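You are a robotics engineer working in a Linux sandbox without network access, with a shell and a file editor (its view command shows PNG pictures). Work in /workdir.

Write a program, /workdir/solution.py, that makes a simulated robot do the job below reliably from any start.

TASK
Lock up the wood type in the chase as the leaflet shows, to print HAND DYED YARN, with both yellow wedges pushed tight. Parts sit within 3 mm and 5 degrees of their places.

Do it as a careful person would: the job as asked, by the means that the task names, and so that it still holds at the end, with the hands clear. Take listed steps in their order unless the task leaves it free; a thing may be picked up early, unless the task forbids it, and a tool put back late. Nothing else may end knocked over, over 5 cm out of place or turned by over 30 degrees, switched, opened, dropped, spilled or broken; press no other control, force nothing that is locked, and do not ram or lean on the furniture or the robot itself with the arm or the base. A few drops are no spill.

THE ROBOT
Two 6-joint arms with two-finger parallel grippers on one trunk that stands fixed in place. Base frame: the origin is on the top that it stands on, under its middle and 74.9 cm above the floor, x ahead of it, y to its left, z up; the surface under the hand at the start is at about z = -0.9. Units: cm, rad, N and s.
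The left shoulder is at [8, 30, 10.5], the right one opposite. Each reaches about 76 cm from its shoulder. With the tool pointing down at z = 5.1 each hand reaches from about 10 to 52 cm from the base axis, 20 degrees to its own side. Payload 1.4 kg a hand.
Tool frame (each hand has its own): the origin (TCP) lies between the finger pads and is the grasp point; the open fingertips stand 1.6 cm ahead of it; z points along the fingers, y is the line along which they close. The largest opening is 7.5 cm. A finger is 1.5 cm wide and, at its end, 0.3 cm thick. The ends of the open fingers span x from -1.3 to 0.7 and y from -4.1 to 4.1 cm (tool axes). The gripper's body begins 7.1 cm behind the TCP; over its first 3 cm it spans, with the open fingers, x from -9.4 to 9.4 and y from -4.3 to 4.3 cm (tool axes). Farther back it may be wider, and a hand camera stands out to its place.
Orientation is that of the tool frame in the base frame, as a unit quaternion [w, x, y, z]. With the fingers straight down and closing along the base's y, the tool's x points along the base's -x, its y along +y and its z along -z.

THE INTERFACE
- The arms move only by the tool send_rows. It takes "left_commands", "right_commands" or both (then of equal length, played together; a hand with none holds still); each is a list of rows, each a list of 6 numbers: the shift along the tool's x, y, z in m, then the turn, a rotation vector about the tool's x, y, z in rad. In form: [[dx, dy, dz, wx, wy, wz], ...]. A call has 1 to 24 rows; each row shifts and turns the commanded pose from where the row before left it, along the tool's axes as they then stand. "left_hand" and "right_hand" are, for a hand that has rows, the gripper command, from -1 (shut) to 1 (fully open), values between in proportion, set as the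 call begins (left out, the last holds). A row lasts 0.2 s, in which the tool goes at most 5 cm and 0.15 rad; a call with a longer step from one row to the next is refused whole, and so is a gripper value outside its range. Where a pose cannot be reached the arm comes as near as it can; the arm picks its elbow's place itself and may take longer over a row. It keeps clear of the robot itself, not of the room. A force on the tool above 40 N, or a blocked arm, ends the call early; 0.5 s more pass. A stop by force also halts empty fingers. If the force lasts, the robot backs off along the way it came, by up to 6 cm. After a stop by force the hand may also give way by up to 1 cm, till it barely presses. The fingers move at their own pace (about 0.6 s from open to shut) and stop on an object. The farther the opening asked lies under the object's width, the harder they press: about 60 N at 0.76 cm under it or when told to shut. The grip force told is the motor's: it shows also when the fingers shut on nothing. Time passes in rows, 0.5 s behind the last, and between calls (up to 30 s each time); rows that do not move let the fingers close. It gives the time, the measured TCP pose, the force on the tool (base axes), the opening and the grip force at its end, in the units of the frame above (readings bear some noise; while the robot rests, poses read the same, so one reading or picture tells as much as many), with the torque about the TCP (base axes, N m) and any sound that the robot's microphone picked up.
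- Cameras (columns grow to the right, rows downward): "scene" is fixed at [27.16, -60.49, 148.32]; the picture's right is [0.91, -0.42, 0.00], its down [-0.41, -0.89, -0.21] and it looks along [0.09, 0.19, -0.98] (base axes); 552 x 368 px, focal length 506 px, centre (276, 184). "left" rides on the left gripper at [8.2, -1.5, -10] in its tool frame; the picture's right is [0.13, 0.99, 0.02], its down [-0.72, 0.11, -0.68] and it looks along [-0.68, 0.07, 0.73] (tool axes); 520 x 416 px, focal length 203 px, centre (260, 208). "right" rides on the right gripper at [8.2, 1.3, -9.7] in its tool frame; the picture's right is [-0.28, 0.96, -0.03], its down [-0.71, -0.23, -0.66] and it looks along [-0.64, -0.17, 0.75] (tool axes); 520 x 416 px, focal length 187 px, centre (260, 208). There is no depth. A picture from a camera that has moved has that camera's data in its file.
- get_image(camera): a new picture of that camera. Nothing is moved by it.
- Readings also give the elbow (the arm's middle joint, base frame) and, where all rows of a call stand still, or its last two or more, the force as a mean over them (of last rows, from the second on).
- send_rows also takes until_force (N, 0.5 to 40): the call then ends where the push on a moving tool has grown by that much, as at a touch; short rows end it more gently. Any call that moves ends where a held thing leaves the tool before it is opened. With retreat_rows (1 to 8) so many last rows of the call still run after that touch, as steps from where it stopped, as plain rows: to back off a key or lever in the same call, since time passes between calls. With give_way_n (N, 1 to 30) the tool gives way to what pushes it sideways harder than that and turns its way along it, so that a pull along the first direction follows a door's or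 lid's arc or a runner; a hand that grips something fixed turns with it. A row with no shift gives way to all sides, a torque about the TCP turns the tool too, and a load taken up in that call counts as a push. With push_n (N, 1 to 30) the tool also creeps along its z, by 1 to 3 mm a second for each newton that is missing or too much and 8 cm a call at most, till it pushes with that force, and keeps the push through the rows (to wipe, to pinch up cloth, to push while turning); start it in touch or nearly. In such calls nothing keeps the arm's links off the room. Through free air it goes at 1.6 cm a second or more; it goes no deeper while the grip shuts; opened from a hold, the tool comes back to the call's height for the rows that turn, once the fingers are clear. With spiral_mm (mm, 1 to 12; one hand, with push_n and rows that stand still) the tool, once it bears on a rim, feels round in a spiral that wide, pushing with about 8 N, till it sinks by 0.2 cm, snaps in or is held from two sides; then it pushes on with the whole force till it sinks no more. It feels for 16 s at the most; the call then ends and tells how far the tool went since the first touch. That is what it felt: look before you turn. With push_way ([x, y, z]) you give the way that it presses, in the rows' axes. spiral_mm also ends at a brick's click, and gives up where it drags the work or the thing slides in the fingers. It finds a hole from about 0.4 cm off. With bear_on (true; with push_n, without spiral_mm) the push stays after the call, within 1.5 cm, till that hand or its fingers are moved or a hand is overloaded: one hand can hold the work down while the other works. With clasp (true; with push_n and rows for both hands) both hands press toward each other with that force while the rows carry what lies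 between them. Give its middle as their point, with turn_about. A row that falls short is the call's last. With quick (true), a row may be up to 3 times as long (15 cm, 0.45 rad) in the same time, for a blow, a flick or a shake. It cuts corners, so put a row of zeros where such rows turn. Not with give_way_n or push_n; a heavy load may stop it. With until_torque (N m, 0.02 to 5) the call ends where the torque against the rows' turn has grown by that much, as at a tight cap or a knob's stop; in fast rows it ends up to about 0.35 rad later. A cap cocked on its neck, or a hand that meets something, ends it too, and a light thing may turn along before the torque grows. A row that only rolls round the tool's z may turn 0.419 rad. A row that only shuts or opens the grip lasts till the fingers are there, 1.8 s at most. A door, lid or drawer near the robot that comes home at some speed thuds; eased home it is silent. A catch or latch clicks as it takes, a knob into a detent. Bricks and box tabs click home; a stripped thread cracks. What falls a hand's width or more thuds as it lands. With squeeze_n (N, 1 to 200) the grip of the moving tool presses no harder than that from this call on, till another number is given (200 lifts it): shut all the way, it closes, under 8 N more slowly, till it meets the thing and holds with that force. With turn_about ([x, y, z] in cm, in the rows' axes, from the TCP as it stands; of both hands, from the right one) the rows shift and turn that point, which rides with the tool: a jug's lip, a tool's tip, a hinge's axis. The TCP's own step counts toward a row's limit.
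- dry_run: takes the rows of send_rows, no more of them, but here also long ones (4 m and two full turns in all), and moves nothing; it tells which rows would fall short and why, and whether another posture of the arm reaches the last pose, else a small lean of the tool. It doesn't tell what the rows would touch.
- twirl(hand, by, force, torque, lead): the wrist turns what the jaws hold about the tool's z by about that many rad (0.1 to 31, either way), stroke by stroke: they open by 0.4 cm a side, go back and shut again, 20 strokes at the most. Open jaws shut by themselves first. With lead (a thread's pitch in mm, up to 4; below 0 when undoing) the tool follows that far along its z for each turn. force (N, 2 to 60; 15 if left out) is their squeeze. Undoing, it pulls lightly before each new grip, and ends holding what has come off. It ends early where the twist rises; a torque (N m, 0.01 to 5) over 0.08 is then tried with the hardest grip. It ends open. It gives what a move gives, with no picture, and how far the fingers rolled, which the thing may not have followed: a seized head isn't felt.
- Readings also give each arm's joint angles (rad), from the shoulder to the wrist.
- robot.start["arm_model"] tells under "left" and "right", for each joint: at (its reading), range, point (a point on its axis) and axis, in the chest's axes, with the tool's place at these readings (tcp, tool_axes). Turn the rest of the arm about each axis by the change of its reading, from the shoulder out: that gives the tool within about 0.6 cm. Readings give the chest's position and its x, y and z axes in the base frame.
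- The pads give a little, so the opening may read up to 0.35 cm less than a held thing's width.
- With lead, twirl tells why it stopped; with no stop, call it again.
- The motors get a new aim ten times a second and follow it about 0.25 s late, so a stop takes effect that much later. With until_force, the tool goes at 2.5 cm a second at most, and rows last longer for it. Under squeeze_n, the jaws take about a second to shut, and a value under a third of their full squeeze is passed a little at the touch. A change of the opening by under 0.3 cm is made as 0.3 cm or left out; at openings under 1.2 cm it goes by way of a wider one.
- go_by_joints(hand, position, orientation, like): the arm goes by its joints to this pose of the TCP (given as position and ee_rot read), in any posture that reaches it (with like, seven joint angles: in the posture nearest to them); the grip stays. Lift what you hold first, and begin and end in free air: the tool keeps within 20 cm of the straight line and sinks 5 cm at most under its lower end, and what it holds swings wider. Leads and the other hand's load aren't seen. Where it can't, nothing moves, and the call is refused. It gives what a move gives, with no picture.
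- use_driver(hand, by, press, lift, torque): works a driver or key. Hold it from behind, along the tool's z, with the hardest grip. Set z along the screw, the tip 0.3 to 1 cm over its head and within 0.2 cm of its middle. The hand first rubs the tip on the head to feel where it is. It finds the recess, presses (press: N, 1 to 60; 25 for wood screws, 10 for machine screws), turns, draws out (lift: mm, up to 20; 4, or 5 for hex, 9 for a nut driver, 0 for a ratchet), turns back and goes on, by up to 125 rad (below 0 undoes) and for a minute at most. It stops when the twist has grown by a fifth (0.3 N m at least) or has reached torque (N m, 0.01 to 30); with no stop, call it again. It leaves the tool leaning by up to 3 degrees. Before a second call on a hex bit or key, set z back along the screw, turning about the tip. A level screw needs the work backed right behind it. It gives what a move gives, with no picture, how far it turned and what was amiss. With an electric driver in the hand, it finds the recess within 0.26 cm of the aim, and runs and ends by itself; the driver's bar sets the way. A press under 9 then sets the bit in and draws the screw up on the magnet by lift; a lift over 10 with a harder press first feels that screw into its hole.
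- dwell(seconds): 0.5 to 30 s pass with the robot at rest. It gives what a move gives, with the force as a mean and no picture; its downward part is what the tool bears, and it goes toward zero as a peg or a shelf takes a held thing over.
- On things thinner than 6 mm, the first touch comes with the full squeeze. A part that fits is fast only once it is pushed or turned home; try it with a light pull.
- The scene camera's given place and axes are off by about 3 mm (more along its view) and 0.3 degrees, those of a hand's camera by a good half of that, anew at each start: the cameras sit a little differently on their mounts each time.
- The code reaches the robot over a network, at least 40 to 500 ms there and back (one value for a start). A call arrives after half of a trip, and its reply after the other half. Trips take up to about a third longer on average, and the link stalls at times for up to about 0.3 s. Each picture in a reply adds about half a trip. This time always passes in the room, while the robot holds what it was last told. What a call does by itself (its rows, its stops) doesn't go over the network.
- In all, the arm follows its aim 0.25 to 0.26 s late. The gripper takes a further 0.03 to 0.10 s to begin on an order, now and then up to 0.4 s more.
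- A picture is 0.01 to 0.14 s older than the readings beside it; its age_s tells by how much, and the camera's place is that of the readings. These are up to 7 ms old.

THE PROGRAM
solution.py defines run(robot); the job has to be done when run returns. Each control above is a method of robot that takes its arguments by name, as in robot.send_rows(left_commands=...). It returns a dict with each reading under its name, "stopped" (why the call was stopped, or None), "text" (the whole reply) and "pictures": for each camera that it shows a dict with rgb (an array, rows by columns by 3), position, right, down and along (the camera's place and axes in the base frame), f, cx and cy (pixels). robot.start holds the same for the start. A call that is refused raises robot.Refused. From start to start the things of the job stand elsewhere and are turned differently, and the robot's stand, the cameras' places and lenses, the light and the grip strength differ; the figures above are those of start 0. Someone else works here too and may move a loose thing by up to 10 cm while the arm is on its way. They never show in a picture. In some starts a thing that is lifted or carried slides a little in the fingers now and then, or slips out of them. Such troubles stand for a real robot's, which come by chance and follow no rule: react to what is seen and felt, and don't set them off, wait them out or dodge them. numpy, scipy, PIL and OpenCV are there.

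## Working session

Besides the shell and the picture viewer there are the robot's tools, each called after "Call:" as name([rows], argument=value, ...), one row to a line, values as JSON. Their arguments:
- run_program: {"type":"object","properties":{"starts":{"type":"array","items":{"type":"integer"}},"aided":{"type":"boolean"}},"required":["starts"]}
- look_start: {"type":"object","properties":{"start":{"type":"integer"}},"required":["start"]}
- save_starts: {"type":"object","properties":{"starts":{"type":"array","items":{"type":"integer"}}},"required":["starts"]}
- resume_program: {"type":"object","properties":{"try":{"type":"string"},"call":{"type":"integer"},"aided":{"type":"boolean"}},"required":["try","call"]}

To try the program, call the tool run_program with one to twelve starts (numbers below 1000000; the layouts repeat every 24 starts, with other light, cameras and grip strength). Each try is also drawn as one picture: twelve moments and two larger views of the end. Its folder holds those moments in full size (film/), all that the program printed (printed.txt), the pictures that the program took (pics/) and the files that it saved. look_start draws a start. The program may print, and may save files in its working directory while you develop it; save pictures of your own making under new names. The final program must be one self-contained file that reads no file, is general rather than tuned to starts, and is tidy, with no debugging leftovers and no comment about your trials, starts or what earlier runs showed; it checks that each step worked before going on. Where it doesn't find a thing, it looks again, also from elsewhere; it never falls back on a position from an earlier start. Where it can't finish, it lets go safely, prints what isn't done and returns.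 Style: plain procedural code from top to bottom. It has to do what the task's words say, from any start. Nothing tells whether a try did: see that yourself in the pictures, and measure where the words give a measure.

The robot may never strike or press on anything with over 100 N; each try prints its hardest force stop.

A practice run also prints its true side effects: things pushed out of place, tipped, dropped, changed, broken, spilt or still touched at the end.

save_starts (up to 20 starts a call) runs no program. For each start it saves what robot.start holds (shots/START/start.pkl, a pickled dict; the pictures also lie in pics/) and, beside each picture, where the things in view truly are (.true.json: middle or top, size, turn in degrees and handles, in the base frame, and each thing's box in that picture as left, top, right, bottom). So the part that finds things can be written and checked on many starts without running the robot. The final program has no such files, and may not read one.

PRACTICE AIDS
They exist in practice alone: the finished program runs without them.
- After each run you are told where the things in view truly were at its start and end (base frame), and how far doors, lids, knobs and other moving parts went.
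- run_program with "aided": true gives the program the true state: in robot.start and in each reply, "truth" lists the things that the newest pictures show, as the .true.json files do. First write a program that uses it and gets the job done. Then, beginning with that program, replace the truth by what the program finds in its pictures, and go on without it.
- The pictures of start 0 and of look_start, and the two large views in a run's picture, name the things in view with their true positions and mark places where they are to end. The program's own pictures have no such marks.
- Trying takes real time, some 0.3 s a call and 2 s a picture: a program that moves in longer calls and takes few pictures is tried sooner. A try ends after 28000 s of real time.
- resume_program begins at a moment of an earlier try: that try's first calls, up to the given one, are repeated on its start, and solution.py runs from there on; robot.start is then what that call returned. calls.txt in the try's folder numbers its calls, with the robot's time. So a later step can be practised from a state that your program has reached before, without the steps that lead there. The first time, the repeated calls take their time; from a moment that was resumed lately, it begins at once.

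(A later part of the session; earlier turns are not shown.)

Call:
run_program(starts=[81,82,83,84,85,86,87,88,96,103])

```text
start 81: the program ran to its end; ended at 1797 s after 714 calls; force stops 0; side effects: none; picture: runs/045_start81/film.png
truly, at the start (base frame, cm): iron chase middle [32.5, -17.3, 0.0], turned -81.0 degrees; letter d block middle [51.3, 12.2, 0.4], turned 114.0 degrees; letter n block middle [35.4, 18.6, 0.4], turned 97.0 degrees; letter a block middle [11.5, -0.1, 0.4], turned 141.0 degrees; letter h block middle [20.1, -1.4, 0.4], turned 5.0 degrees; furniture strip middle [24.3, -36.5, 0.1], turned 8.0 degrees; letter d block middle [41.4, -51.5, 0.4], turned 143.0 degrees; letter e block middle [48.9, -14.4, 0.4], turned -56.0 degrees; letter y block middle [10.9, 14.0, 0.4], turned -176.0 degrees; letter d block middle [26.8, 7.7, 0.4], turned 49.0 degrees; furniture strip middle [23.0, -42.2, 0.1], turned -163.0 degrees; letter n block middle [16.4, -18.1, 0.4], turned -50.0 degrees; letter r block middle [47.0, -5.9, 0.4], turned 117.0 degrees; letter a block middle [50.8, -27.9, 0.4], turned 149.0 degrees; letter y block middle [42.2, 5.6, 0.4], turned 4.0 degrees; dark taper stick middle [21.4, -55.3, 0.1], turned 161.0 degrees
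truly, at the end (base frame, cm): iron chase middle [32.5, -17.3, 0.0], turned -81.0 degrees; letter d block middle [35.0, -20.5, 0.9], turned -81.0 degrees; letter n block middle [27.5, -10.6, 0.9], turned -81.0 degrees; letter a block middle [28.5, -17.3, 0.9], turned -81.0 degrees; letter h block middle [40.7, -19.7, 0.9], turned -81.0 degrees; furniture strip middle [37.0, -14.7, 0.7], turned -81.0 degrees; letter d block middle [39.1, -8.9, 0.9], turned -81.0 degrees; letter e block middle [33.8, -13.1, 0.9], turned -81.0 degrees; letter y block middle [29.1, -21.2, 0.9], turned -81.0 degrees; letter d block middle [33.3, -9.8, 0.9], turned -81.0 degrees; furniture strip middle [31.2, -15.6, 0.7], turned -81.0 degrees; letter n block middle [39.6, -12.4, 0.9], turned 99.0 degrees; letter r block middle [28.0, -13.8, 0.9], turned -81.0 degrees; letter a block middle [40.2, -16.0, 0.9], turned -81.0 degrees; letter y block middle [34.4, -16.7, 0.9], turned -81.0 degrees; dark taper stick middle [35.5, -23.9, 0.7], turned 9.0 degrees

start 82: the program ran to its end; ended at 1698 s after 746 calls; force stops 0; side effects: none; picture: runs/045_start82/film.png
truly, at the start (base frame, cm): iron chase middle [41.8, -20.6, 0.5], turned -45.0 degrees; letter d block middle [3.3, -10.7, 0.8], turned 45.0 degrees; letter n block middle [13.8, -23.6, 0.8], turned 86.0 degrees; letter a block middle [33.7, 5.5, 0.8], turned -34.0 degrees; letter h block middle [17.2, 3.4, 0.8], turned 13.0 degrees; furniture strip middle [24.9, -31.8, 0.6], turned -179.0 degrees; letter d block middle [21.8, 13.8, 0.8], turned -18.0 degrees; letter e block middle [34.8, 17.5, 0.8], turned 56.0 degrees; letter y block middle [19.2, -13.5, 0.8], turned 89.0 degrees; letter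 d block middle [39.4, -0.5, 0.8], turned -113.0 degrees; furniture strip middle [52.9, -37.2, 0.6], turned 46.0 degrees; letter n block middle [73.2, -32.5, 0.8], turned 160.0 degrees; letter r block middle [48.5, -35.4, 0.8], turned -153.0 degrees; letter a block middle [26.0, -7.6, 0.8], turned 80.0 degrees; letter y block middle [60.6, -23.8, 0.8], turned -50.0 degrees; dark taper stick middle [56.7, -40.1, 0.6], turned 48.0 degrees
truly, at the end (base frame, cm): iron chase middle [41.8, -20.6, 0.5], turned -45.0 degrees; letter d block middle [45.7, -21.8, 1.4], turned -45.0 degrees; letter n block middle [44.6, -12.3, 1.4], turned 135.0 degrees; letter a block middle [38.5, -23.0, 1.4], turned -45.0 degrees; letter h block middle [49.9, -17.6, 1.4], turned -45.0 degrees; furniture strip middle [43.8, -15.8, 1.1], turned 135.0 degrees; letter d block middle [37.9, -14.0, 1.4], turned -45.0 degrees; letter e block middle [40.3, -16.5, 1.4], turned -45.0 degrees; letter y block middle [42.9, -19.0, 1.4], turned -45.0 degrees; letter d block middle [42.0, -9.8, 1.4], turned -45.0 degrees; furniture strip middle [39.7, -20.0, 1.1], turned -45.0 degrees; letter n block middle [33.6, -18.2, 1.4], turned 135.0 degrees; letter r block middle [36.0, -20.5, 1.4], turned -45.0 degrees; letter a block middle [47.2, -14.9, 1.4], turned -45.0 degrees; letter y block middle [41.4, -25.8, 1.4], turned -45.0 degrees; dark taper stick middle [48.2, -24.2, 1.1], turned 45.0 degrees

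start 83: the program ran to its end; ended at 1772 s after 724 calls; force stops 0; side effects: none; picture: runs/045_start83/film.png
truly, at the start (base frame, cm): iron chase middle [37.0, -17.1, 0.3], turned -81.0 degrees; letter d block middle [44.8, 6.5, 0.6], turned -39.0 degrees; letter n block middle [7.0, 10.6, 0.6], turned 98.0 degrees; letter a block middle [13.6, -18.3, 0.6], turned 144.0 degrees; letter h block middle [53.2, 17.0, 0.6], turned 75.0 degrees; furniture strip middle [34.4, -33.9, 0.3], turned 5.0 degrees; letter d block middle [19.5, 10.3, 0.6], turned -21.0 degrees; letter e block middle [19.3, 2.4, 0.6], turned -62.0 degrees; letter y block middle [17.7, 19.3, 0.6], turned 151.0 degrees; letter d block middle [28.9, 1.8, 0.6], turned -96.0 degrees; furniture strip middle [32.4, -38.3, 0.3], turned 16.0 degrees; letter n block middle [37.9, -1.3, 0.6], turned -177.0 degrees; letter r block middle [29.4, -44.3, 0.6], turned -41.0 degrees; letter a block middle [21.5, -42.4, 0.6], turned -92.0 degrees; letter y block middle [58.8, -47.3, 0.6], turned -153.0 degrees; dark taper stick middle [54.3, -58.8, 0.3], turned 168.0 degrees
truly, at the end (base frame, cm): iron chase middle [37.0, -17.1, 0.3], turned -81.0 degrees; letter d block middle [39.3, -20.1, 1.2], turned -81.0 degrees; letter n block middle [32.2, -10.7, 1.2], turned 99.0 degrees; letter a block middle [33.2, -17.1, 1.2], turned -81.0 degrees; letter h block middle [44.8, -19.2, 1.2], turned 99.0 degrees; furniture strip middle [35.8, -15.4, 0.9], turned -81.0 degrees; letter d block middle [43.2, -9.0, 1.2], turned -81.0 degrees; letter e block middle [38.2, -13.1, 1.2], turned -81.0 degrees; letter y block middle [38.7, -16.5, 1.2], turned -81.0 degrees; letter d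 block middle [37.7, -9.9, 1.2], turned -81.0 degrees; furniture strip middle [41.2, -14.5, 0.9], turned -81.0 degrees; letter n block middle [43.7, -12.3, 1.2], turned 99.0 degrees; letter r block middle [32.7, -13.8, 1.2], turned -81.0 degrees; letter a block middle [44.3, -15.7, 1.2], turned -81.0 degrees; letter y block middle [33.8, -20.8, 1.2], turned -81.0 degrees; dark taper stick middle [39.9, -23.3, 0.9], turned 9.0 degrees

start 84: the program ran to its end; ended at 4223 s after 1608 calls; force stops 1, the hardest at 40 N; side effects: none; picture: runs/045_start84/film.png
truly, at the start (base frame, cm): iron chase middle [44.6, 26.6, 0.8], turned -140.0 degrees; letter d block middle [67.0, 53.6, 1.1], turned 159.0 degrees; letter n block middle [60.0, 64.4, 1.1], turned -147.0 degrees; letter a block middle [32.7, 15.9, 1.1], turned -56.0 degrees; letter h block middle [48.7, 3.8, 1.1], turned -20.0 degrees; furniture strip middle [68.6, 34.2, 0.8], turned 49.0 degrees; letter d block middle [25.2, 25.6, 1.1], turned 81.0 degrees; letter e block middle [13.1, 11.0, 1.1], turned 132.0 degrees; letter y block middle [18.8, -7.8, 1.1], turned 161.0 degrees; letter d block middle [51.8, 47.8, 1.1], turned 156.0 degrees; furniture strip middle [64.8, 20.3, 0.8], turned -138.0 degrees; letter n block middle [36.5, -0.4, 1.1], turned 60.0 degrees; letter r block middle [18.3, 23.5, 1.1], turned -60.0 degrees; letter a block middle [31.4, 36.5, 1.1], turned -20.0 degrees; letter y block middle [25.4, 4.2, 1.1], turned 75.0 degrees; dark taper stick middle [62.8, 41.5, 0.8], turned -128.0 degrees
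truly, at the end (base frame, cm): iron chase middle [44.6, 26.6, 0.8], turned -140.0 degrees; letter d block middle [43.3, 23.0, 1.6], turned -140.0 degrees; letter n block middle [47.7, 34.1, 1.6], turned -140.0 degrees; letter a block middle [49.6, 21.0, 1.6], turned -140.0 degrees; letter h block middle [46.9, 18.7, 1.6], turned 40.0 degrees; furniture strip middle [45.4, 28.6, 1.3], turned 40.0 degrees; letter d block middle [54.9, 25.5, 1.6], turned -140.0 degrees; letter e block middle [48.7, 27.7, 1.6], turned -140.0 degrees; letter y block middle [46.1, 25.4, 1.6], turned -140.0 degrees; letter d block middle [51.2, 29.8, 1.6], turned -140.0 degrees; furniture strip middle [49.1, 24.3, 1.3], turned -140.0 degrees; letter n block middle [52.3, 23.3, 1.6], turned 40.0 degrees; letter r block middle [45.2, 32.1, 1.6], turned -140.0 degrees; letter a block middle [42.7, 29.9, 1.6], turned -140.0 degrees; letter y block middle [39.8, 27.5, 1.6], turned -140.0 degrees; dark taper stick middle [40.8, 20.8, 1.3], turned -50.0 degrees

start 85: the program ran to its end; ended at 5186 s after 1870 calls; force stops 0; side effects: none; picture: runs/045_start85/film.png
truly, at the start (base frame, cm): iron chase middle [46.3, -36.8, 0.4], turned 99.0 degrees; letter d block middle [24.4, -23.6, 0.7], turned 13.0 degrees; letter n block middle [17.0, -33.4, 0.7], turned -33.0 degrees; letter a block middle [46.0, -61.0, 0.7], turned -4.0 degrees; letter h block middle [37.7, 3.6, 0.7], turned -129.0 degrees; furniture strip middle [37.9, -52.2, 0.4], turned 9.0 degrees; letter d block middle [56.0, -0.4, 0.7], turned -47.0 degrees; letter e block middle [18.8, -13.1, 0.7], turned -107.0 degrees; letter y block middle [49.2, -15.5, 0.7], turned 159.0 degrees; letter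 d block middle [6.6, -16.4, 0.7], turned -143.0 degrees; furniture strip middle [44.6, -54.9, 0.4], turned 30.0 degrees; letter n block middle [40.6, -20.3, 0.7], turned -39.0 degrees; letter r block middle [61.7, -62.2, 0.7], turned -148.0 degrees; letter a block middle [42.5, -71.4, 0.7], turned -76.0 degrees; letter y block middle [24.4, -9.0, 0.7], turned -40.0 degrees; dark taper stick middle [17.5, -52.6, 0.4], turned -131.0 degrees
truly, at the end (base frame, cm): iron chase middle [44.9, -34.5, 0.4], turned 101.0 degrees; letter d block middle [38.6, -43.2, 1.3], turned 101.0 degrees; letter n block middle [50.2, -41.1, 1.3], turned 101.0 degrees; letter a block middle [37.3, -36.1, 1.3], turned 101.0 degrees; letter h block middle [36.6, -32.4, 1.3], turned -79.0 degrees; furniture strip middle [40.5, -37.3, 1.0], turned 101.0 degrees; letter d block middle [44.4, -42.1, 1.3], turned 101.0 degrees; letter e block middle [43.7, -38.7, 1.3], turned 101.0 degrees; letter y block middle [48.4, -30.4, 1.3], turned 101.0 degrees; letter d block middle [42.4, -31.4, 1.3], turned 101.0 degrees; furniture strip middle [46.3, -36.2, 1.0], turned -79.0 degrees; letter n block middle [37.9, -39.7, 1.3], turned -79.0 degrees; letter r block middle [49.6, -37.8, 1.3], turned 101.0 degrees; letter a block middle [49.0, -34.4, 1.3], turned 101.0 degrees; letter y block middle [43.1, -35.2, 1.3], turned 101.0 degrees; dark taper stick middle [17.5, -52.6, 0.4], turned -131.0 degrees
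Giving up: the dark taper cannot be reached
Not done: part 11 (N) is not in its place.
Not done: part 15 (dark taper) is not in its place.
Not done: part 16 (red taper) is not in its place.
Not done: part 17 (wedge) is not in its place.
Not done: part 18 (wedge) is not in its place.

start 86: the program did not end by itself; ended at 1124 s after 315 calls; force stops 0; side effects: forme leaflet on the floor; tf d3 is still touched; picture: runs/045_start86/film.png
truly, at the start (base frame, cm): iron chase middle [44.5, 9.4, 0.7], turned 13.0 degrees; letter d block middle [49.7, 26.6, 1.0], turned -161.0 degrees; letter n block middle [29.6, 2.4, 1.0], turned -13.0 degrees; letter a block middle [75.3, 25.2, 1.0], turned 53.0 degrees; letter h block middle [27.3, 9.4, 1.0], turned 140.0 degrees; furniture strip middle [58.1, 7.7, 0.8], turned 99.0 degrees; letter d block middle [38.6, -12.6, 1.0], turned -166.0 degrees; letter e block middle [38.6, 24.1, 1.0], turned 88.0 degrees; letter y block middle [18.7, 16.4, 1.0], turned 115.0 degrees; letter d block middle [20.4, -12.7, 1.0], turned -54.0 degrees; furniture strip middle [74.0, 14.3, 0.8], turned -5.0 degrees; letter n block middle [51.7, -6.6, 1.0], turned 22.0 degrees; letter r block middle [6.4, 9.7, 1.0], turned -15.0 degrees; letter a block middle [13.7, 1.3, 1.0], turned -73.0 degrees; letter y block middle [45.3, -12.6, 1.0], turned -104.0 degrees; dark taper stick middle [61.4, 24.7, 0.8], turned -129.0 degrees
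truly, at the end (base frame, cm): iron chase middle [44.5, 9.4, 0.7], turned 13.0 degrees; letter d block middle [49.7, 26.6, 1.0], turned -161.0 degrees; letter n block middle [29.6, 2.4, 1.0], turned -13.0 degrees; letter a block middle [75.3, 25.2, 1.0], turned 53.0 degrees; letter h block middle [27.3, 9.4, 1.0], turned 140.0 degrees; furniture strip middle [58.1, 7.7, 0.8], turned 99.0 degrees; letter d block middle [38.6, -12.6, 1.0], turned -166.0 degrees; letter e block middle [38.6, 24.1, 1.0], turned 88.0 degrees; letter y block middle [18.7, 16.4, 1.0], turned 115.0 degrees; letter d block middle [15.9, 60.1, 10.3], turned 27.0 degrees; furniture strip middle [74.0, 14.3, 0.8], turned -5.0 degrees; letter n block middle [51.7, -6.6, 1.0], turned 22.0 degrees; letter r block middle [6.4, 9.7, 1.0], turned -15.0 degrees; letter a block middle [13.7, 1.3, 1.0], turned -73.0 degrees; letter y block middle [45.3, -12.6, 1.0], turned -104.0 degrees; dark taper stick middle [61.4, 24.7, 0.8], turned -129.0 degrees

start 87: the program ran to its end; ended at 1853 s after 744 calls; force stops 0; side effects: none; picture: runs/045_start87/film.png
truly, at the start (base frame, cm): iron chase middle [32.9, -21.9, 0.6], turned -85.0 degrees; letter d block middle [44.8, 12.0, 0.9], turned -11.0 degrees; letter n block middle [43.2, 2.3, 0.9], turned 26.0 degrees; letter a block middle [20.8, 5.0, 0.9], turned 167.0 degrees; letter h block middle [30.4, -41.4, 0.9], turned 91.0 degrees; furniture strip middle [18.9, -58.9, 0.7], turned -172.0 degrees; letter d block middle [11.7, 4.3, 0.9], turned 170.0 degrees; letter e block middle [45.3, -42.3, 0.9], turned -127.0 degrees; letter y block middle [15.7, -19.8, 0.9], turned -162.0 degrees; letter d block middle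 [29.5, -2.2, 0.9], turned -114.0 degrees; furniture strip middle [37.6, -56.1, 0.7], turned 167.0 degrees; letter n block middle [47.5, -19.2, 0.9], turned -38.0 degrees; letter r block middle [20.1, -7.2, 0.9], turned -13.0 degrees; letter a block middle [14.4, -31.1, 0.9], turned -177.0 degrees; letter y block middle [42.1, -7.2, 0.9], turned 162.0 degrees; dark taper stick middle [29.3, -49.1, 0.7], turned 20.0 degrees
truly, at the end (base frame, cm): iron chase middle [32.7, -21.1, 0.6], turned -89.0 degrees; letter d block middle [34.3, -14.5, 1.4], turned -89.0 degrees; letter n block middle [29.1, -14.6, 1.4], turned 91.0 degrees; letter a block middle [39.6, -20.8, 1.4], turned -89.0 degrees; letter h block middle [39.7, -24.0, 1.4], turned 91.0 degrees; furniture strip middle [37.0, -19.3, 1.2], turned -89.0 degrees; letter d block middle [34.5, -24.1, 1.4], turned -89.0 degrees; letter e block middle [34.3, -17.5, 1.4], turned -89.0 degrees; letter y block middle [29.3, -24.1, 1.4], turned -89.0 degrees; letter d block middle [39.5, -14.4, 1.4], turned -89.0 degrees; furniture strip middle [31.8, -19.4, 1.2], turned 91.0 degrees; letter n block middle [39.5, -17.5, 1.4], turned 91.0 degrees; letter r block middle [29.2, -17.5, 1.4], turned -89.0 degrees; letter a block middle [29.2, -20.6, 1.4], turned -89.0 degrees; letter y block middle [34.4, -20.7, 1.4], turned -89.0 degrees; dark taper stick middle [34.6, -27.2, 1.2], turned 1.0 degrees

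start 88: the program ran to its end; ended at 1858 s after 728 calls; force stops 0; side effects: none; picture: runs/045_start88/film.png
truly, at the start (base frame, cm): iron chase middle [31.0, -0.9, 0.3], turned -104.0 degrees; letter d block middle [24.1, -17.6, 0.6], turned 124.0 degrees; letter n block middle [48.9, 16.3, 0.6], turned 151.0 degrees; letter a block middle [52.6, 21.2, 0.6], turned 46.0 degrees; letter h block middle [48.6, 5.1, 0.6], turned 131.0 degrees; furniture strip middle [21.1, -34.9, 0.4], turned -169.0 degrees; letter d block middle [18.6, 19.0, 0.6], turned 72.0 degrees; letter e block middle [37.9, -27.6, 0.6], turned 149.0 degrees; letter y block middle [40.5, -19.4, 0.6], turned 91.0 degrees; letter d block middle [16.7, 28.6, 0.6], turned -89.0 degrees; furniture strip middle [51.4, -39.3, 0.4], turned 34.0 degrees; letter n block middle [32.2, -19.5, 0.6], turned 94.0 degrees; letter r block middle [33.0, 16.3, 0.6], turned 95.0 degrees; letter a block middle [25.8, 20.9, 0.6], turned -116.0 degrees; letter y block middle [33.3, 36.2, 0.6], turned -175.0 degrees; dark taper stick middle [14.9, 6.7, 0.4], turned 70.0 degrees
truly, at the end (base frame, cm): iron chase middle [31.0, -0.9, 0.3], turned -104.0 degrees; letter d block middle [34.5, 5.6, 1.2], turned -104.0 degrees; letter n block middle [39.2, 0.9, 1.2], turned 76.0 degrees; letter a block middle [38.4, -2.5, 1.2], turned -104.0 degrees; letter h block middle [37.5, -6.0, 1.2], turned 76.0 degrees; furniture strip middle [30.5, 1.2, 0.9], turned -104.0 degrees; letter d block middle [40.0, 4.3, 1.2], turned -104.0 degrees; letter e block middle [33.7, 2.4, 1.2], turned -104.0 degrees; letter y block middle [32.9, -1.0, 1.2], turned -104.0 degrees; letter d block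 middle [32.0, -4.6, 1.2], turned -104.0 degrees; furniture strip middle [36.0, -0.2, 0.9], turned 76.0 degrees; letter n block middle [29.0, 7.0, 1.2], turned 76.0 degrees; letter r block middle [28.2, 3.9, 1.2], turned -104.0 degrees; letter a block middle [27.4, 0.6, 1.2], turned -104.0 degrees; letter y block middle [26.5, -3.1, 1.2], turned -104.0 degrees; dark taper stick middle [31.2, -7.9, 0.9], turned -14.0 degrees

start 96: the program ran to its end; ended at 1900 s after 835 calls; force stops 0; side effects: none; picture: runs/045_start96/film.png
truly, at the start (base frame, cm): iron chase middle [44.9, -22.7, 0.0], turned -31.0 degrees; letter n block middle [66.8, -18.4, 0.3], turned -104.0 degrees; letter a block middle [42.6, -3.5, 0.3], turned 3.0 degrees; letter h block middle [35.4, -7.1, 0.3], turned 16.0 degrees; furniture strip middle [57.6, -28.7, 0.0], turned 60.0 degrees; letter d block middle [31.1, -36.2, 0.3], turned -168.0 degrees; letter e block middle [63.8, -51.5, 0.3], turned 160.0 degrees; letter y block middle [34.2, 0.5, 0.3], turned -32.0 degrees; letter d block middle [13.4, 2.3, 0.3], turned 54.0 degrees; furniture strip middle [36.1, -44.9, 0.0], turned 42.0 degrees; letter n block middle [10.6, -15.4, 0.3], turned 86.0 degrees; letter r block middle [20.5, -38.3, 0.3], turned 10.0 degrees; letter a block middle [28.7, -13.4, 0.3], turned 54.0 degrees; letter y block middle [76.2, -25.7, 0.3], turned -38.0 degrees; dark taper stick middle [63.6, -33.3, 0.0], turned 54.0 degrees; red taper stick middle [77.7, -38.7, 0.0], turned 51.0 degrees
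truly, at the end (base frame, cm): iron chase middle [44.9, -22.7, 0.0], turned -31.0 degrees; letter d block middle [48.6, -22.9, 0.8], turned -31.0 degrees; letter n block middle [37.1, -22.3, 0.8], turned -31.0 degrees; letter a block middle [48.5, -16.5, 0.8], turned -31.0 degrees; letter h block middle [51.4, -18.2, 0.8], turned -31.0 degrees; furniture strip middle [42.9, -22.6, 0.6], turned -31.0 degrees; letter d block middle [42.8, -13.0, 0.8], turned -31.0 degrees; letter e block middle [42.7, -19.3, 0.8], turned -31.0 degrees; letter y block middle [45.5, -21.0, 0.8], turned -31.0 degrees; letter d block middle [40.0, -17.7, 0.8], turned -31.0 degrees; furniture strip middle [45.7, -17.9, 0.6], turned -31.0 degrees; letter n block middle [45.6, -14.7, 0.8], turned 149.0 degrees; letter r block middle [39.7, -23.9, 0.8], turned -31.0 degrees; letter a block middle [42.5, -25.5, 0.8], turned -31.0 degrees; letter y block middle [45.6, -27.4, 0.8], turned -31.0 degrees; dark taper stick middle [51.4, -24.5, 0.6], turned 59.0 degrees

start 103: the program ran to its end; ended at 2313 s after 984 calls; force stops 0; side effects: none; picture: runs/045_start103/film.png
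truly, at the start (base frame, cm): iron chase middle [41.0, -19.7, 0.9], turned -38.0 degrees; letter d block middle [81.5, -21.2, 1.2], turned 28.0 degrees; letter n block middle [33.2, 1.0, 1.2], turned 123.0 degrees; letter h block middle [24.2, -37.8, 1.2], turned -104.0 degrees; furniture strip middle [56.8, -30.4, 0.9], turned -120.0 degrees; letter e block middle [14.7, -19.6, 1.2], turned -29.0 degrees; letter y block middle [0.2, -14.5, 1.2], turned 81.0 degrees; letter d block middle [22.1, 13.3, 1.2], turned -22.0 degrees; furniture strip middle [78.5, -38.0, 0.9], turned 63.0 degrees; letter n block middle [33.6, -46.2, 1.2], turned 37.0 degrees; letter r block middle [15.5, -4.5, 1.2], turned 110.0 degrees; letter a block middle [13.8, 9.5, 1.2], turned -67.0 degrees; letter y block middle [27.1, -9.9, 1.2], turned 169.0 degrees; dark taper stick middle [32.7, -34.8, 0.9], turned -24.0 degrees; red taper stick middle [63.1, -56.3, 0.9], turned 153.0 degrees; wedge quoin middle [63.3, -17.0, 1.0], turned -50.0 degrees
truly, at the end (base frame, cm): iron chase middle [41.0, -19.7, 0.9], turned -38.0 degrees; letter d block middle [44.8, -20.3, 1.7], turned -38.0 degrees; letter n block middle [33.2, -18.3, 1.7], turned 142.0 degrees; letter a block middle [38.3, -22.3, 1.7], turned -38.0 degrees; letter h block middle [48.2, -15.9, 1.7], turned 142.0 degrees; furniture strip middle [42.4, -14.9, 1.4], turned 142.0 degrees; letter d block middle [40.0, -9.6, 1.7], turned -38.0 degrees; letter e block middle [39.2, -15.9, 1.7], turned -38.0 degrees; letter y block middle [41.9, -18.0, 1.7], turned -38.0 degrees; letter d block middle [36.6, -14.0, 1.7], turned -38.0 degrees; furniture strip middle [39.0, -19.3, 1.4], turned 142.0 degrees; letter n block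 middle [42.7, -11.6, 1.7], turned -38.0 degrees; letter r block middle [35.6, -20.2, 1.7], turned -38.0 degrees; letter a block middle [45.4, -13.7, 1.7], turned -38.0 degrees; letter y block middle [41.2, -24.5, 1.7], turned -38.0 degrees; dark taper stick middle [47.4, -22.2, 1.4], turned 52.0 degrees
```

```bash
cd /workdir; ls; ls runs 2>/dev/null | tail -3; ls -d */045* */*045* 2>/dev/null
```

```text
cache
dev
mont.py
pics
runs
shots
solution.py
src
src_021
src_024
start0
up.py
v
045_start87
045_start88
045_start96
dev/solution_045.py.txt
runs/045_start103
runs/045_start103
runs/045_start81
runs/045_start81
runs/045_start82
runs/045_start82
runs/045_start83
runs/045_start83
runs/045_start84
runs/045_start84
runs/045_start85
runs/045_start85
runs/045_start86
runs/045_start86
runs/045_start87
runs/045_start87
runs/045_start88
runs/045_start88
runs/045_start96
runs/045_start96
```

```bash
cd /workdir; ls runs/045_start86; cat runs/045_start86/printed.txt; ls runs/045_start86/pics | wc -l; ls runs/045_start86/pics | tail -30; tail -30 runs/045_start86/calls.txt | cut -c1-200
```

```text
calls.txt
film
film.png
pics
printed.txt
solution.py
242
320_left.json
320_left.png
321_scene.json
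321_scene.png
323_left.json
323_left.png
325_left.json
325_left.png
332_left.json
332_left.png
334_left.json
334_left.png
337_left.json
337_left.png
342_left.json
342_left.png
345_left.json
345_left.png
347_scene.json
347_scene.png
349_left.json
349_left.png
351_left.json
351_left.png
353_left.json
353_left.png
355_left.json
355_left.png
356_scene.json
356_scene.png
286 1038.6 s send_rows
287 1041.9 s send_rows
288 1044.0 s send_rows
289 1045.1 s send_rows
290 1046.7 s send_rows
291 1049.8 s send_rows
292 1050.0 s get_image
293 1060.2 s send_rows
294 1060.4 s get_image
295 1067.4 s send_rows
296 1067.6 s get_image
297 1071.7 s send_rows
298 1074.2 s send_rows
299 1077.4 s send_rows
300 1082.0 s send_rows
301 1082.2 s get_image
302 1086.0 s send_rows
303 1087.9 s send_rows
304 1088.1 s get_image
305 1091.2 s send_rows
306 1091.4 s get_image
307 1095.3 s send_rows
308 1095.5 s get_image
309 1104.1 s send_rows
310 1104.3 s get_image
311 1113.0 s send_rows
312 1113.2 s get_image
313 1118.7 s send_rows
314 1119.0 s get_image
315 1124.1 s get_image
```

View /workdir/runs/045_start86/film.png

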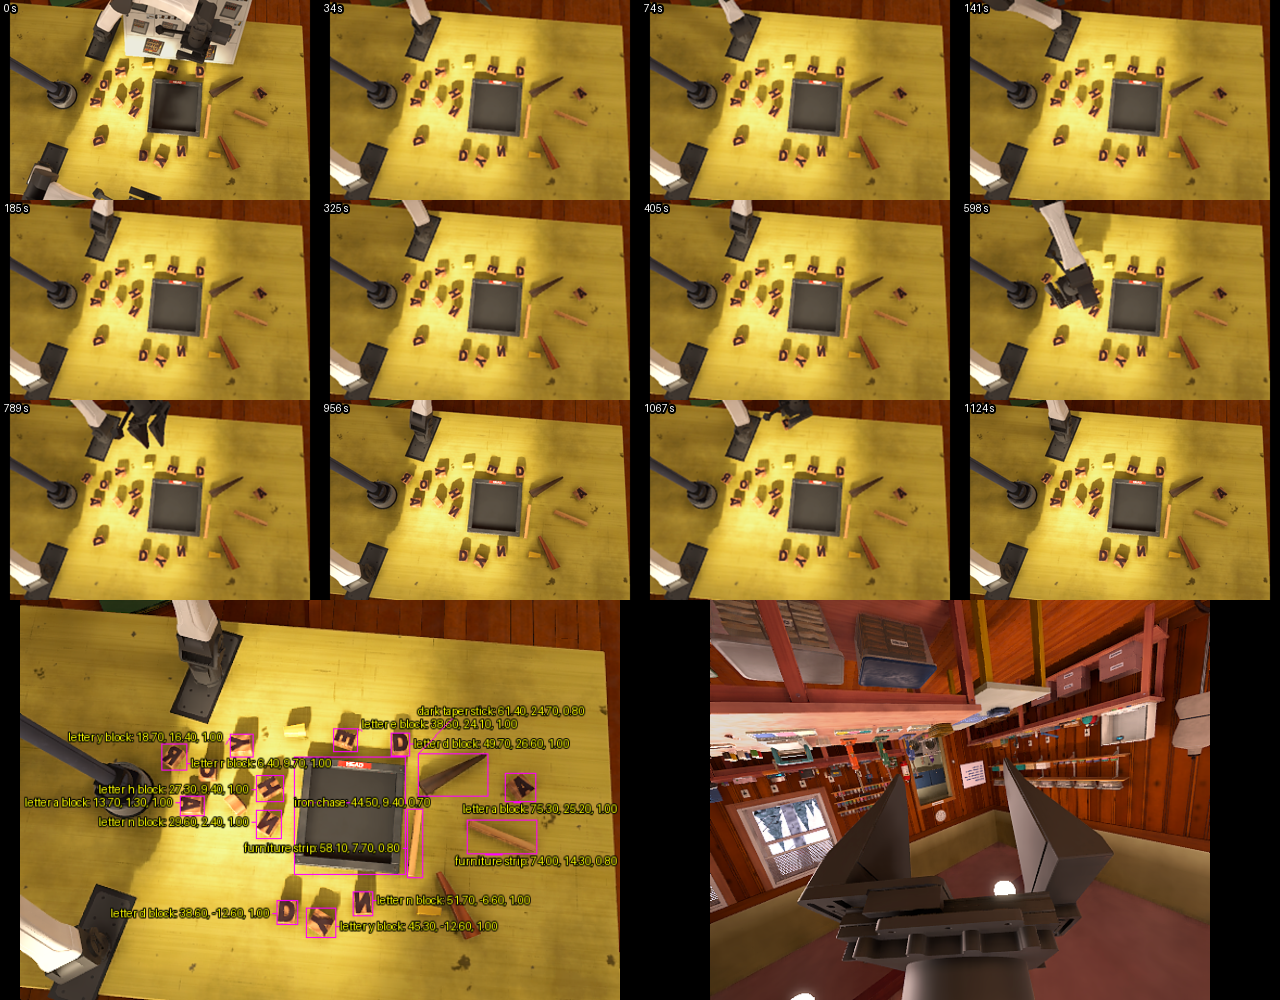

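```bash
cd /workdir; head -40 runs/045_start86/calls.txt | cut -c1-200; ls runs/045_start86/pics | head -40; head -30 runs/045_start87/calls.txt
```

```text
1 5.9 s send_rows
2 6.1 s get_image
3 9.2 s get_image
4 13.5 s send_rows
5 16.6 s send_rows
6 17.5 s go_by_joints
7 17.7 s get_image
8 26.6 s send_rows
9 26.8 s get_image
10 34.3 s send_rows
11 34.5 s get_image
12 42.4 s send_rows
13 42.7 s get_image
14 53.3 s send_rows
15 58.2 s send_rows
16 63.2 s send_rows
17 63.5 s get_image
18 73.6 s send_rows
19 78.5 s send_rows
20 83.4 s send_rows
21 83.7 s get_image
22 93.3 s send_rows
23 93.5 s get_image
24 103.3 s send_rows
25 108.1 s send_rows
26 108.3 s get_image
27 117.4 s send_rows
28 121.3 s send_rows
29 121.7 s get_image
30 130.6 s send_rows
31 130.9 s get_image
32 140.9 s send_rows
33 145.5 s send_rows
34 149.8 s send_rows
35 150.0 s get_image
36 157.8 s send_rows
37 158.0 s get_image
38 167.5 s send_rows
39 171.8 s send_rows
40 175.7 s send_rows
000_left.json
000_left.png
000_right.json
000_right.png
000_scene.json
000_scene.png
003_scene.json
003_scene.png
004_scene.json
004_scene.png
009_left.json
009_left.png
012_left.json
012_left.png
015_left.json
015_left.png
018_left.json
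018_left.png
024_left.json
024_left.png
030_left.json
030_left.png
033_left.json
033_left.png
037_left.json
037_left.png
041_left.json
041_left.png
044_left.json
044_left.png
050_left.json
050_left.png
053_left.json
053_left.png
058_left.json
058_left.png
061_left.json
061_left.png
063_left.json
063_left.png
1 5.7 s send_rows
2 10.1 s send_rows
3 10.4 s get_image
4 13.4 s get_image
5 18.9 s send_rows
6 19.1 s get_image
7 27.0 s send_rows
8 27.2 s get_image
9 35.8 s send_rows
10 36.0 s get_image
11 46.1 s send_rows
12 46.4 s get_image
13 55.4 s send_rows
14 55.7 s get_image
15 64.4 s send_rows
16 64.6 s get_image
17 72.5 s send_rows
18 75.6 s send_rows
19 76.6 s go_by_joints
20 77.0 s get_image
21 86.0 s send_rows
22 86.4 s get_image
23 95.5 s send_rows
24 95.8 s get_image
25 103.8 s send_rows
26 107.3 s send_rows
27 107.6 s get_image
28 116.4 s send_rows
29 116.7 s get_image
30 124.5 s send_rows
```

```bash
cd /workdir; cat src/p6*.py
```

```text
# ---------------------------------------------------------------- room to move

LOWEST = np.array([-2.583, -1.536, 0.4, -1.536, -1.536, -2.059])
HIGHEST = np.array([2.583, 2.059, 3.054, 1.536, 1.536, 2.059])


def ball_chain(start, end, count):
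    return np.linspace(start, end, count)


def finger_balls():
    """One finger, with its pad on y = 0, as balls (x, y, z, radius)."""
    rows = []
    for z in (1.45, 1.0, 0.5, -0.1, -0.8, -1.7, -2.8, -4.0, -5.3):
        radius = np.interp(z, [-5.3, -0.9, 1.6], [1.0, 0.35, 0.14])
        back = np.interp(z, [-5.3, -4.3, -2.3, 1.6], [-9.0, -6.0, -3.6, -0.45])
        rows.append(ball_chain([back + radius, radius, z, radius],
                               [0.7 - radius, radius, z, radius], 3 if z > 0.9 else 5))
    return np.vstack(rows)


FINGER_BALLS = finger_balls()
SHUT_BALLS = np.vstack([FINGER_BALLS, FINGER_BALLS * [1, -1, 1, 1]])
LINK_BALLS = [np.c_[ball_chain([0, 0, 6], [0, 0, 26.4], 5), [3.5, 3.2, 3.2, 3.8, 5]],
              ball_chain([2, 0, 6, 4.5], [24.5, 0, 6, 4.5], 6),
              np.array([[0, 0, 0, 4], [4, 0, 0, 3.8], [7.3, 0, 0, 3.8], [5, 0, 4.5, 3.5]]),
              np.vstack([lattice([-7.4, -4.4, -1.4], [-2.8, 0, 2.8], [-9], [2.4]),
                         [[-4.4, 0, -13, 3.6], [2, 0, -12.5, 2], [5.2, 0, -12, 2]]])]
ROBOT_BOXES = [([-1.7, 0, 0], [1.3, 0, 70], 4.2), ([0, 0, 0], [0, 0, 4.3], 6.2)] + [
    ([6, y, 0], half, 4.65) for y in (30, -30) for half in ([2.2, 1.3, 12], [1, 7.5, 3.8])]


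def other_arm(arm):
    return job.arms[arm is job.arms[0]]


def slack(q):
    """How far the joints are from their ends; negative beyond them and beyond reach."""
    return np.nan_to_num(np.minimum(q - LOWEST, HIGHEST - q).min(-1), nan=-1.0)


def load_balls(thing):
    """A part as balls in its own frame."""
    corners, radius = thing.shape.outline, 0.5
    rim = np.vstack([np.linspace(a, b, int(length(b - a) / 1.5) + 2)[1:]
                     for a, b in zip(corners, np.roll(corners, 1, 0))])
    return np.c_[rim - unit(rim) * 0.3, np.full((len(rim), 2), radius)] * job.x[SIZE]


def arm_balls(arm, frames, gap, load=None):
    """The middles (posture, ball, xyz) and radii of the balls that cover an arm with the given links."""
    groups = list(zip(frames, LINK_BALLS)) + [(frames[3] @ arm.mount, np.array([[0, 0, -1, 2.1]]))]
    groups += [(frames[3] @ shift(0, side * gap / 2), FINGER_BALLS * [1, side, 1, 1]) for side in (1, -1)]
    if load:
        groups.append((frames[3] @ inverse(tool_frame(arm)) @ thing_frame(load), load_balls(load)))
    return (np.concatenate([apply(frame, balls[:, :3]) for frame, balls in groups], -2),
            np.concatenate([balls[:, 3] for _, balls in groups]))


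def room_around(points, radii, skip=()):
    """How far balls are from the table, the fixtures and the things, up to 3 cm."""
    radii = np.broadcast_to(radii, points.shape[:-1])
    bottom = points[..., 2] - radii
    room = np.minimum(bottom - job.x[LEVEL], 3)
    for planes in job.fixtures:
        near = bottom < 3 - planes[4, 3]
        room[near] = np.minimum(room[near], distance_to(planes, points[near]) - radii[near])
    low = bottom < job.x[LEVEL] + 7.5
    points, radii, least = points[low], radii[low], room[low]
    for thing in job.things:
        if thing.holder is None and not any(thing is other for other in skip):
            reach = length(thing.shape.outline).max() * job.x[SIZE] + 3 + radii
            near = length(points[:, :2] - job.x[thing.slot[:2]]) < reach
            for planes in solids_of(thing) if near.any() else []:
                least[near] = np.minimum(least[near], distance_to(planes, points[near]) - radii[near])
    room[low] = least
    return room


def self_clearance(arm, q, gap):
    """For each of several postures, how far the arm is from where the robot would stop it to spare itself."""
    points, radii = arm_balls(arm, links(arm, q), gap)
    other = other_arm(arm)
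    still = np.c_[arm_balls(other, links(other, other.parked), other.gap)][:28]
    room = (cdist(points.reshape(-1, 3), still[:, :3]) - still[:, 3]).min(1).reshape(len(q), -1) - 1
    for middle, half, rounding in ROBOT_BOXES:
        room = np.minimum(room, length(np.maximum(abs(points - middle) - half, 0)) - rounding)
    own = (length(points[:, 11:, None] - points[:, None, :5]) - radii[:5]).min(2) - radii[11:] - 0.8
    post = length(points[:, 5:11, :2] - [-0.4, 0]) - 10
    return np.min([(room - radii)[:, 2:].min(1), own.min(1), post.min(1)], 0)


def clearance(arm, q, gap, skip=(), load=None):
    """For each of several postures, how far the arm is from touching anything."""
    points, radii = arm_balls(arm, true_links(arm, q, job.x), gap, load)
    return np.minimum(room_around(points, radii, skip).min(1),
                      np.interp(self_clearance(arm, q, gap), [-9, -2, -1.6, 0, 0.3, 1.5],
                                [-18, -1, 0.1, 0.25, 0.55, 3]))


# ---------------------------------------------------------------- moving

FRICTION_LAG = np.radians([0.3, 0.82, 0.57, 0.6, 0.5, 0.48])
STIFFNESS = np.array([8000, 8000, 8000, 3000, 1000, 1000])  # N cm / rad
TIP = np.array([[0, 0, 1.3]])


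def step_sizes(tools):
    """Between successive tool frames: the shifts and the turns along the tool's axes."""
    steps = inverse(tools[:-1]) @ tools[1:]
    return steps[:, :3, 3], Rotation.from_matrix(steps[:, :3, :3]).as_rotvec()


def take_readings(reply):
    for arm in job.arms:
        q = joint_readings(arm, reply)
        if abs(q - arm.q).max() > 1e-6:
            note_joints(arm, q)
        arm.gap = reply[arm.name + "_finger_gap"]


def send(arm, aims, gap=None, **options):
    """Sends joint aims as rows. Rows have four decimals; what is rounded off goes into the next one."""
    aims = np.vstack([arm.aim, np.clip(aims, LOWEST - [0, 0, 0.1, 0, 0, 0] + 0.005, HIGHEST - 0.005)])
    shifts, turns = step_sizes(links(arm, aims)[3])
    pieces = 1 + np.maximum(length(shifts) / 4.6, length(turns) / 0.14).astype(int)
    aims = np.vstack([arm.aim] + [np.linspace(a, b, n + 1)[1:] for a, b, n in zip(aims, aims[1:], pieces)])
    shifts, turns = step_sizes(links(arm, aims)[3])
    total = arm.unsent + np.cumsum(np.c_[shifts / 100, turns], 0)
    rows, arm.unsent = np.diff(total.round(4), axis=0, prepend=0).round(4), total[-1] - total[-1].round(4)
    if gap is not None:
        options[arm.name + "_hand"] = float(np.clip(gap / 3.75 - 1, -1, 1))
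    for part in np.array_split(np.arange(len(rows)), (len(rows) + 23) // 24):
        try:
            reply = job.robot.send_rows(**{arm.name + "_commands": rows[part].tolist()}, **options)
        except job.robot.Refused as refusal:
            raise Trouble(f"a move was refused: {refusal}") from None
        take_readings(reply)
        arm.aim = aims[part[-1] + 1]
        if reply["stopped"] or "out of reach" in reply["text"]:
            job.failed.append(true_links(arm, aims[-1], job.x)[3])
            arm.aim, arm.adrift = arm.q, True
            if "left the tool" in reply["text"]:
                arm.gap = 0
            raise Trouble(reply["stopped"] or "the arm fell short")
        if "leant on" in reply["text"]:
            job.failed.append(true_links(arm, aims[-1], job.x)[3])
            raise Trouble("the arm has brushed against something")


def leverage(arm, q, force):
    """By how much the soft joints have to be led for the fingertips to press with a force (x, y, z)."""
    tips = apply(links(arm, np.vstack([q, q + 1e-4 * np.eye(6)]))[3], TIP)[:, 0]
    return (tips[1:] - tips[0]) / 1e-4 @ force / STIFFNESS


def drive(arm, path, pace=3.5, gap=None, touching=False, force=(0, 0, 0)):
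    """Goes along a path of joint readings at pace cm a row. Each joint is led by its friction's lag."""
    path = np.vstack([arm.q, path])
    shifts, turns = step_sizes(links(arm, path)[3])
    way = np.r_[0, np.cumsum(np.maximum(length(shifts), length(turns) * 28) + 1e-9)]
    count = int(way[-1] / pace) + (4 if way[-1] > 1 else 2)
    speeds = np.minimum(np.minimum(np.arange(count) + 1, count - np.arange(count)), 4)
    q = np.transpose([np.interp(np.cumsum(speeds) / speeds.sum() * way[-1], way, joint) for joint in path.T])
    aims, heading, last = [], np.zeros(6), arm.q
    for row in q:
        moves = abs(row - last) > 0.001
        heading, last = np.where(moves, np.sign(row - last), heading), np.where(moves, row, last)
        aims.append(row + arm.bias + FRICTION_LAG * heading + leverage(arm, row, force))
    send(arm, aims + aims[-1:] * 3 + [q[-1] + arm.bias], gap)
    if not touching:
        arm.bias = np.clip(arm.bias + 0.5 * (q[-1] - arm.q) * abs(heading), -0.009, 0.009)


def set_gap(arm, gap, **options):
    if abs(gap - arm.gap) > 0.25:
        send(arm, [arm.aim] * 3, gap, **options)


def leg(arm, a, b):
    """Postures from a to b; where it can, the tool changes height evenly and only turns about the upright."""
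    t = np.linspace(0, 1, int(length(b - a) / 0.04) + 3)[:, None]
    plain = a + t * (b - a)
    start, end = links(arm, np.array([a, b]) * [0, 1, 1, 1, 1, 1])[3]
    rest = Rotation.from_matrix((spin(2, a[5] - b[5]) @ end @ inverse(start))[:3, :3]).as_rotvec()
    tools = spin(2, (b[5] - a[5]) * t[:, 0])
    tools[:, :3, :3] = tools[:, :3, :3] @ Rotation.from_rotvec(t * rest).as_matrix() @ start[:3, :3]
    tools[:, :3, 3] = start[:3, 3] + t * (end - start)[:3, 3]
    level = solve_joints(arm, tools) + plain * [1, 0, 0, 0, 0, 0]
    smooth = abs(np.diff(np.vstack([a, level, b]), axis=0)).max() < 0.15
    return level if smooth and slack(level).min() >= min(0.02, slack(a), slack(b)) - 0.01 else plain


def route(arm, goal, gap):
    """A clear path to the goal, straight or by way of other postures; None if there is none."""
    need = min(1.2, clearance(arm, np.array([arm.q, goal]), gap, load=arm.held).min() - 0.25)

    def clear(path):
        return (clearance(arm, path[::4], gap, load=arm.held).min() > need
                < clearance(arm, path, gap, load=arm.held).min())

    direct = leg(arm, arm.q, goal)
    if clear(direct):
        return direct
    tools = links(arm, job.chance.choice(direct, 500))[3]
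    tools[:, :3, 3] += job.chance.uniform([-18, -18, 0], [18, 18, 14], (500, 3)) * job.chance.random((500, 1))
    tucked = job.chance.choice(direct, 200)
    tucked[:, 1:4] = job.chance.uniform([-1.0, 1.5, 1.0], [0.0, 2.4, 1.5], (200, 3))
    stops = np.vstack([solve_joints(arm, tools), tucked, job.chance.choice(job.postures, 300)])
    cost = length(stops - arm.q) + length(stops - goal) + (np.arange(1000) >= 500) * bool(arm.held)
    stops = stops[np.argsort(cost + job.chance.random(1000) * 0.3)]
    stops = stops[slack(stops) > 0.03]
    stops = stops[clearance(arm, stops, gap, load=arm.held) > 2.5]
    trees = [arm.q[None]], [goal[None]]
    for stop in stops[np.unique((np.linspace(0, 1, 100, endpoint=False) ** 2 * len(stops)).astype(int))[:len(stops)]]:
        reached = []
        for tree in trees:
            for path in [tree[0]] + sorted(tree[1:], key=lambda path: length(path[-1] - stop) + len(path) / 60)[:2]:
                onward = leg(arm, path[-1], stop)
                if clear(onward):
                    tree.append(np.vstack([path, onward]))
                    reached.append(tree[-1])
                    break
        if len(reached) == 2:
            return np.vstack([reached[0], reached[1][::-1]])
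    return None


def travel(arm, goal, gap=None):
    """Takes an arm through free air to a posture, after putting the other arm out of the way."""
    if other_arm(arm).at_work:
        park(other_arm(arm))
    path = route(arm, goal, max(arm.gap, gap or 0)) if slack(goal) >= 0 else None
    if path is None:
        job.failed.append(true_links(arm, np.nan_to_num(goal), job.x)[3])
        raise Trouble("there is no clear way for the arm")
    arm.at_work = True
    arm.bias *= np.exp(-length(goal - arm.q))
    drive(arm, path, 2.5 if arm.held else 3.5, gap)
    if length(step_sizes(links(arm, np.array([arm.aim, arm.q]))[3])[0]) > 0.45:
        note("anchor", arm.aim - arm.q)
        anchor(arm, goal)


def park(arm):
    """Raises an arm, turned away from the other one as far as there is room."""
    postures = lattice(arm.side * np.array([0.7, 0.4, 0.1, -0.3]), [-0.4, -0.1], [1.2], [1.3], [0], [0])
    for goal in postures[clearance(arm, postures, arm.gap) > 2.5]:
        path = route(arm, goal, arm.gap)
        if path is not None:
            drive(arm, path)
            break
    arm.at_work, arm.parked = False, arm.q


def park_both():
    for arm in sorted(job.arms, key=lambda arm: not arm.at_work):
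        for _ in range(3):
            try:
                recover(arm)
                park(arm)
                break
            except Trouble:
                continue


def anchor(arm, goal):
    """Goes to a posture by the joints, after which the commanded pose is known for certain."""
    tool = links(arm, goal)[3]
    try:
        reply = job.robot.go_by_joints(hand=arm.name, position=tool[:3, 3].tolist(),
                                       orientation=np.roll(Rotation.from_matrix(tool[:3, :3]).as_quat(), 1).tolist())
    except job.robot.Refused:
        return
    take_readings(reply)
    arm.adrift, arm.bias = bool(reply["stopped"]), np.zeros(6)
    arm.aim = arm.q if arm.adrift else goal
    if arm.held and arm.gap < 0.4:
        raise Trouble(f"the {arm.held.kind} has slipped out")


def recover(arm):
    """After a stop, lifts the hand a little."""
    for lift in (3, 1.5, 5, 0.5):
        if arm.adrift:
            goal = reachable(arm, shift(0, 0, lift) @ tool_frame(arm))
            anchor(arm, np.clip(arm.q if np.isnan(goal).any() else goal, LOWEST + 0.05, HIGHEST - 0.05))


def reachable(arm, tools):
    """Joint readings for tool frames; a tool that is out of reach is leant outward about its tip."""
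    q = joints_for(arm, tools)
    tip = shift(*np.moveaxis(apply(tools, np.array([[0, 0, 1.0]]))[..., 0, :], -1, 0))
    tip = tip @ spin(2, np.arctan2(tip[..., 1, 3] - arm.base[1, 3], tip[..., 0, 3] - arm.base[0, 3]))
    for lean in np.arange(0.02, 0.4, 0.03):
        short = slack(q) < 0.02
        if not short.any():
            break
        q = np.where(short[..., None], joints_for(arm, tip @ spin(1, -lean) @ inverse(tip) @ tools), q)
    return q


def glide(arm, tools, pace=0.7, within=None, force=(0, 0, 0)):
    """Moves the tool straight through the given frames: either, in free air, until it is within so many cm of
    the last one, or once, to touch something. Returns what is left of the way."""
    stops = reachable(arm, np.reshape(tools, (-1, 4, 4)))
    if slack(stops).min() < 0:
        raise Trouble("a pose is out of reach")
    drive(arm, np.vstack([leg(arm, a, b) for a, b in zip([arm.q, *stops], stops)]), pace, None, within is None, force)
    for tries_left in range(5, -1, -1):
        aim, now = links(arm, np.array([stops[-1], arm.q]))[3]
        left = (aim - now)[:3, 3]
        if within is None or not tries_left or length(left * [1, 1, 0.6]) < within or length(left) > 1.5:
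            return left
        drive(arm, stops[-1:], pace)
```

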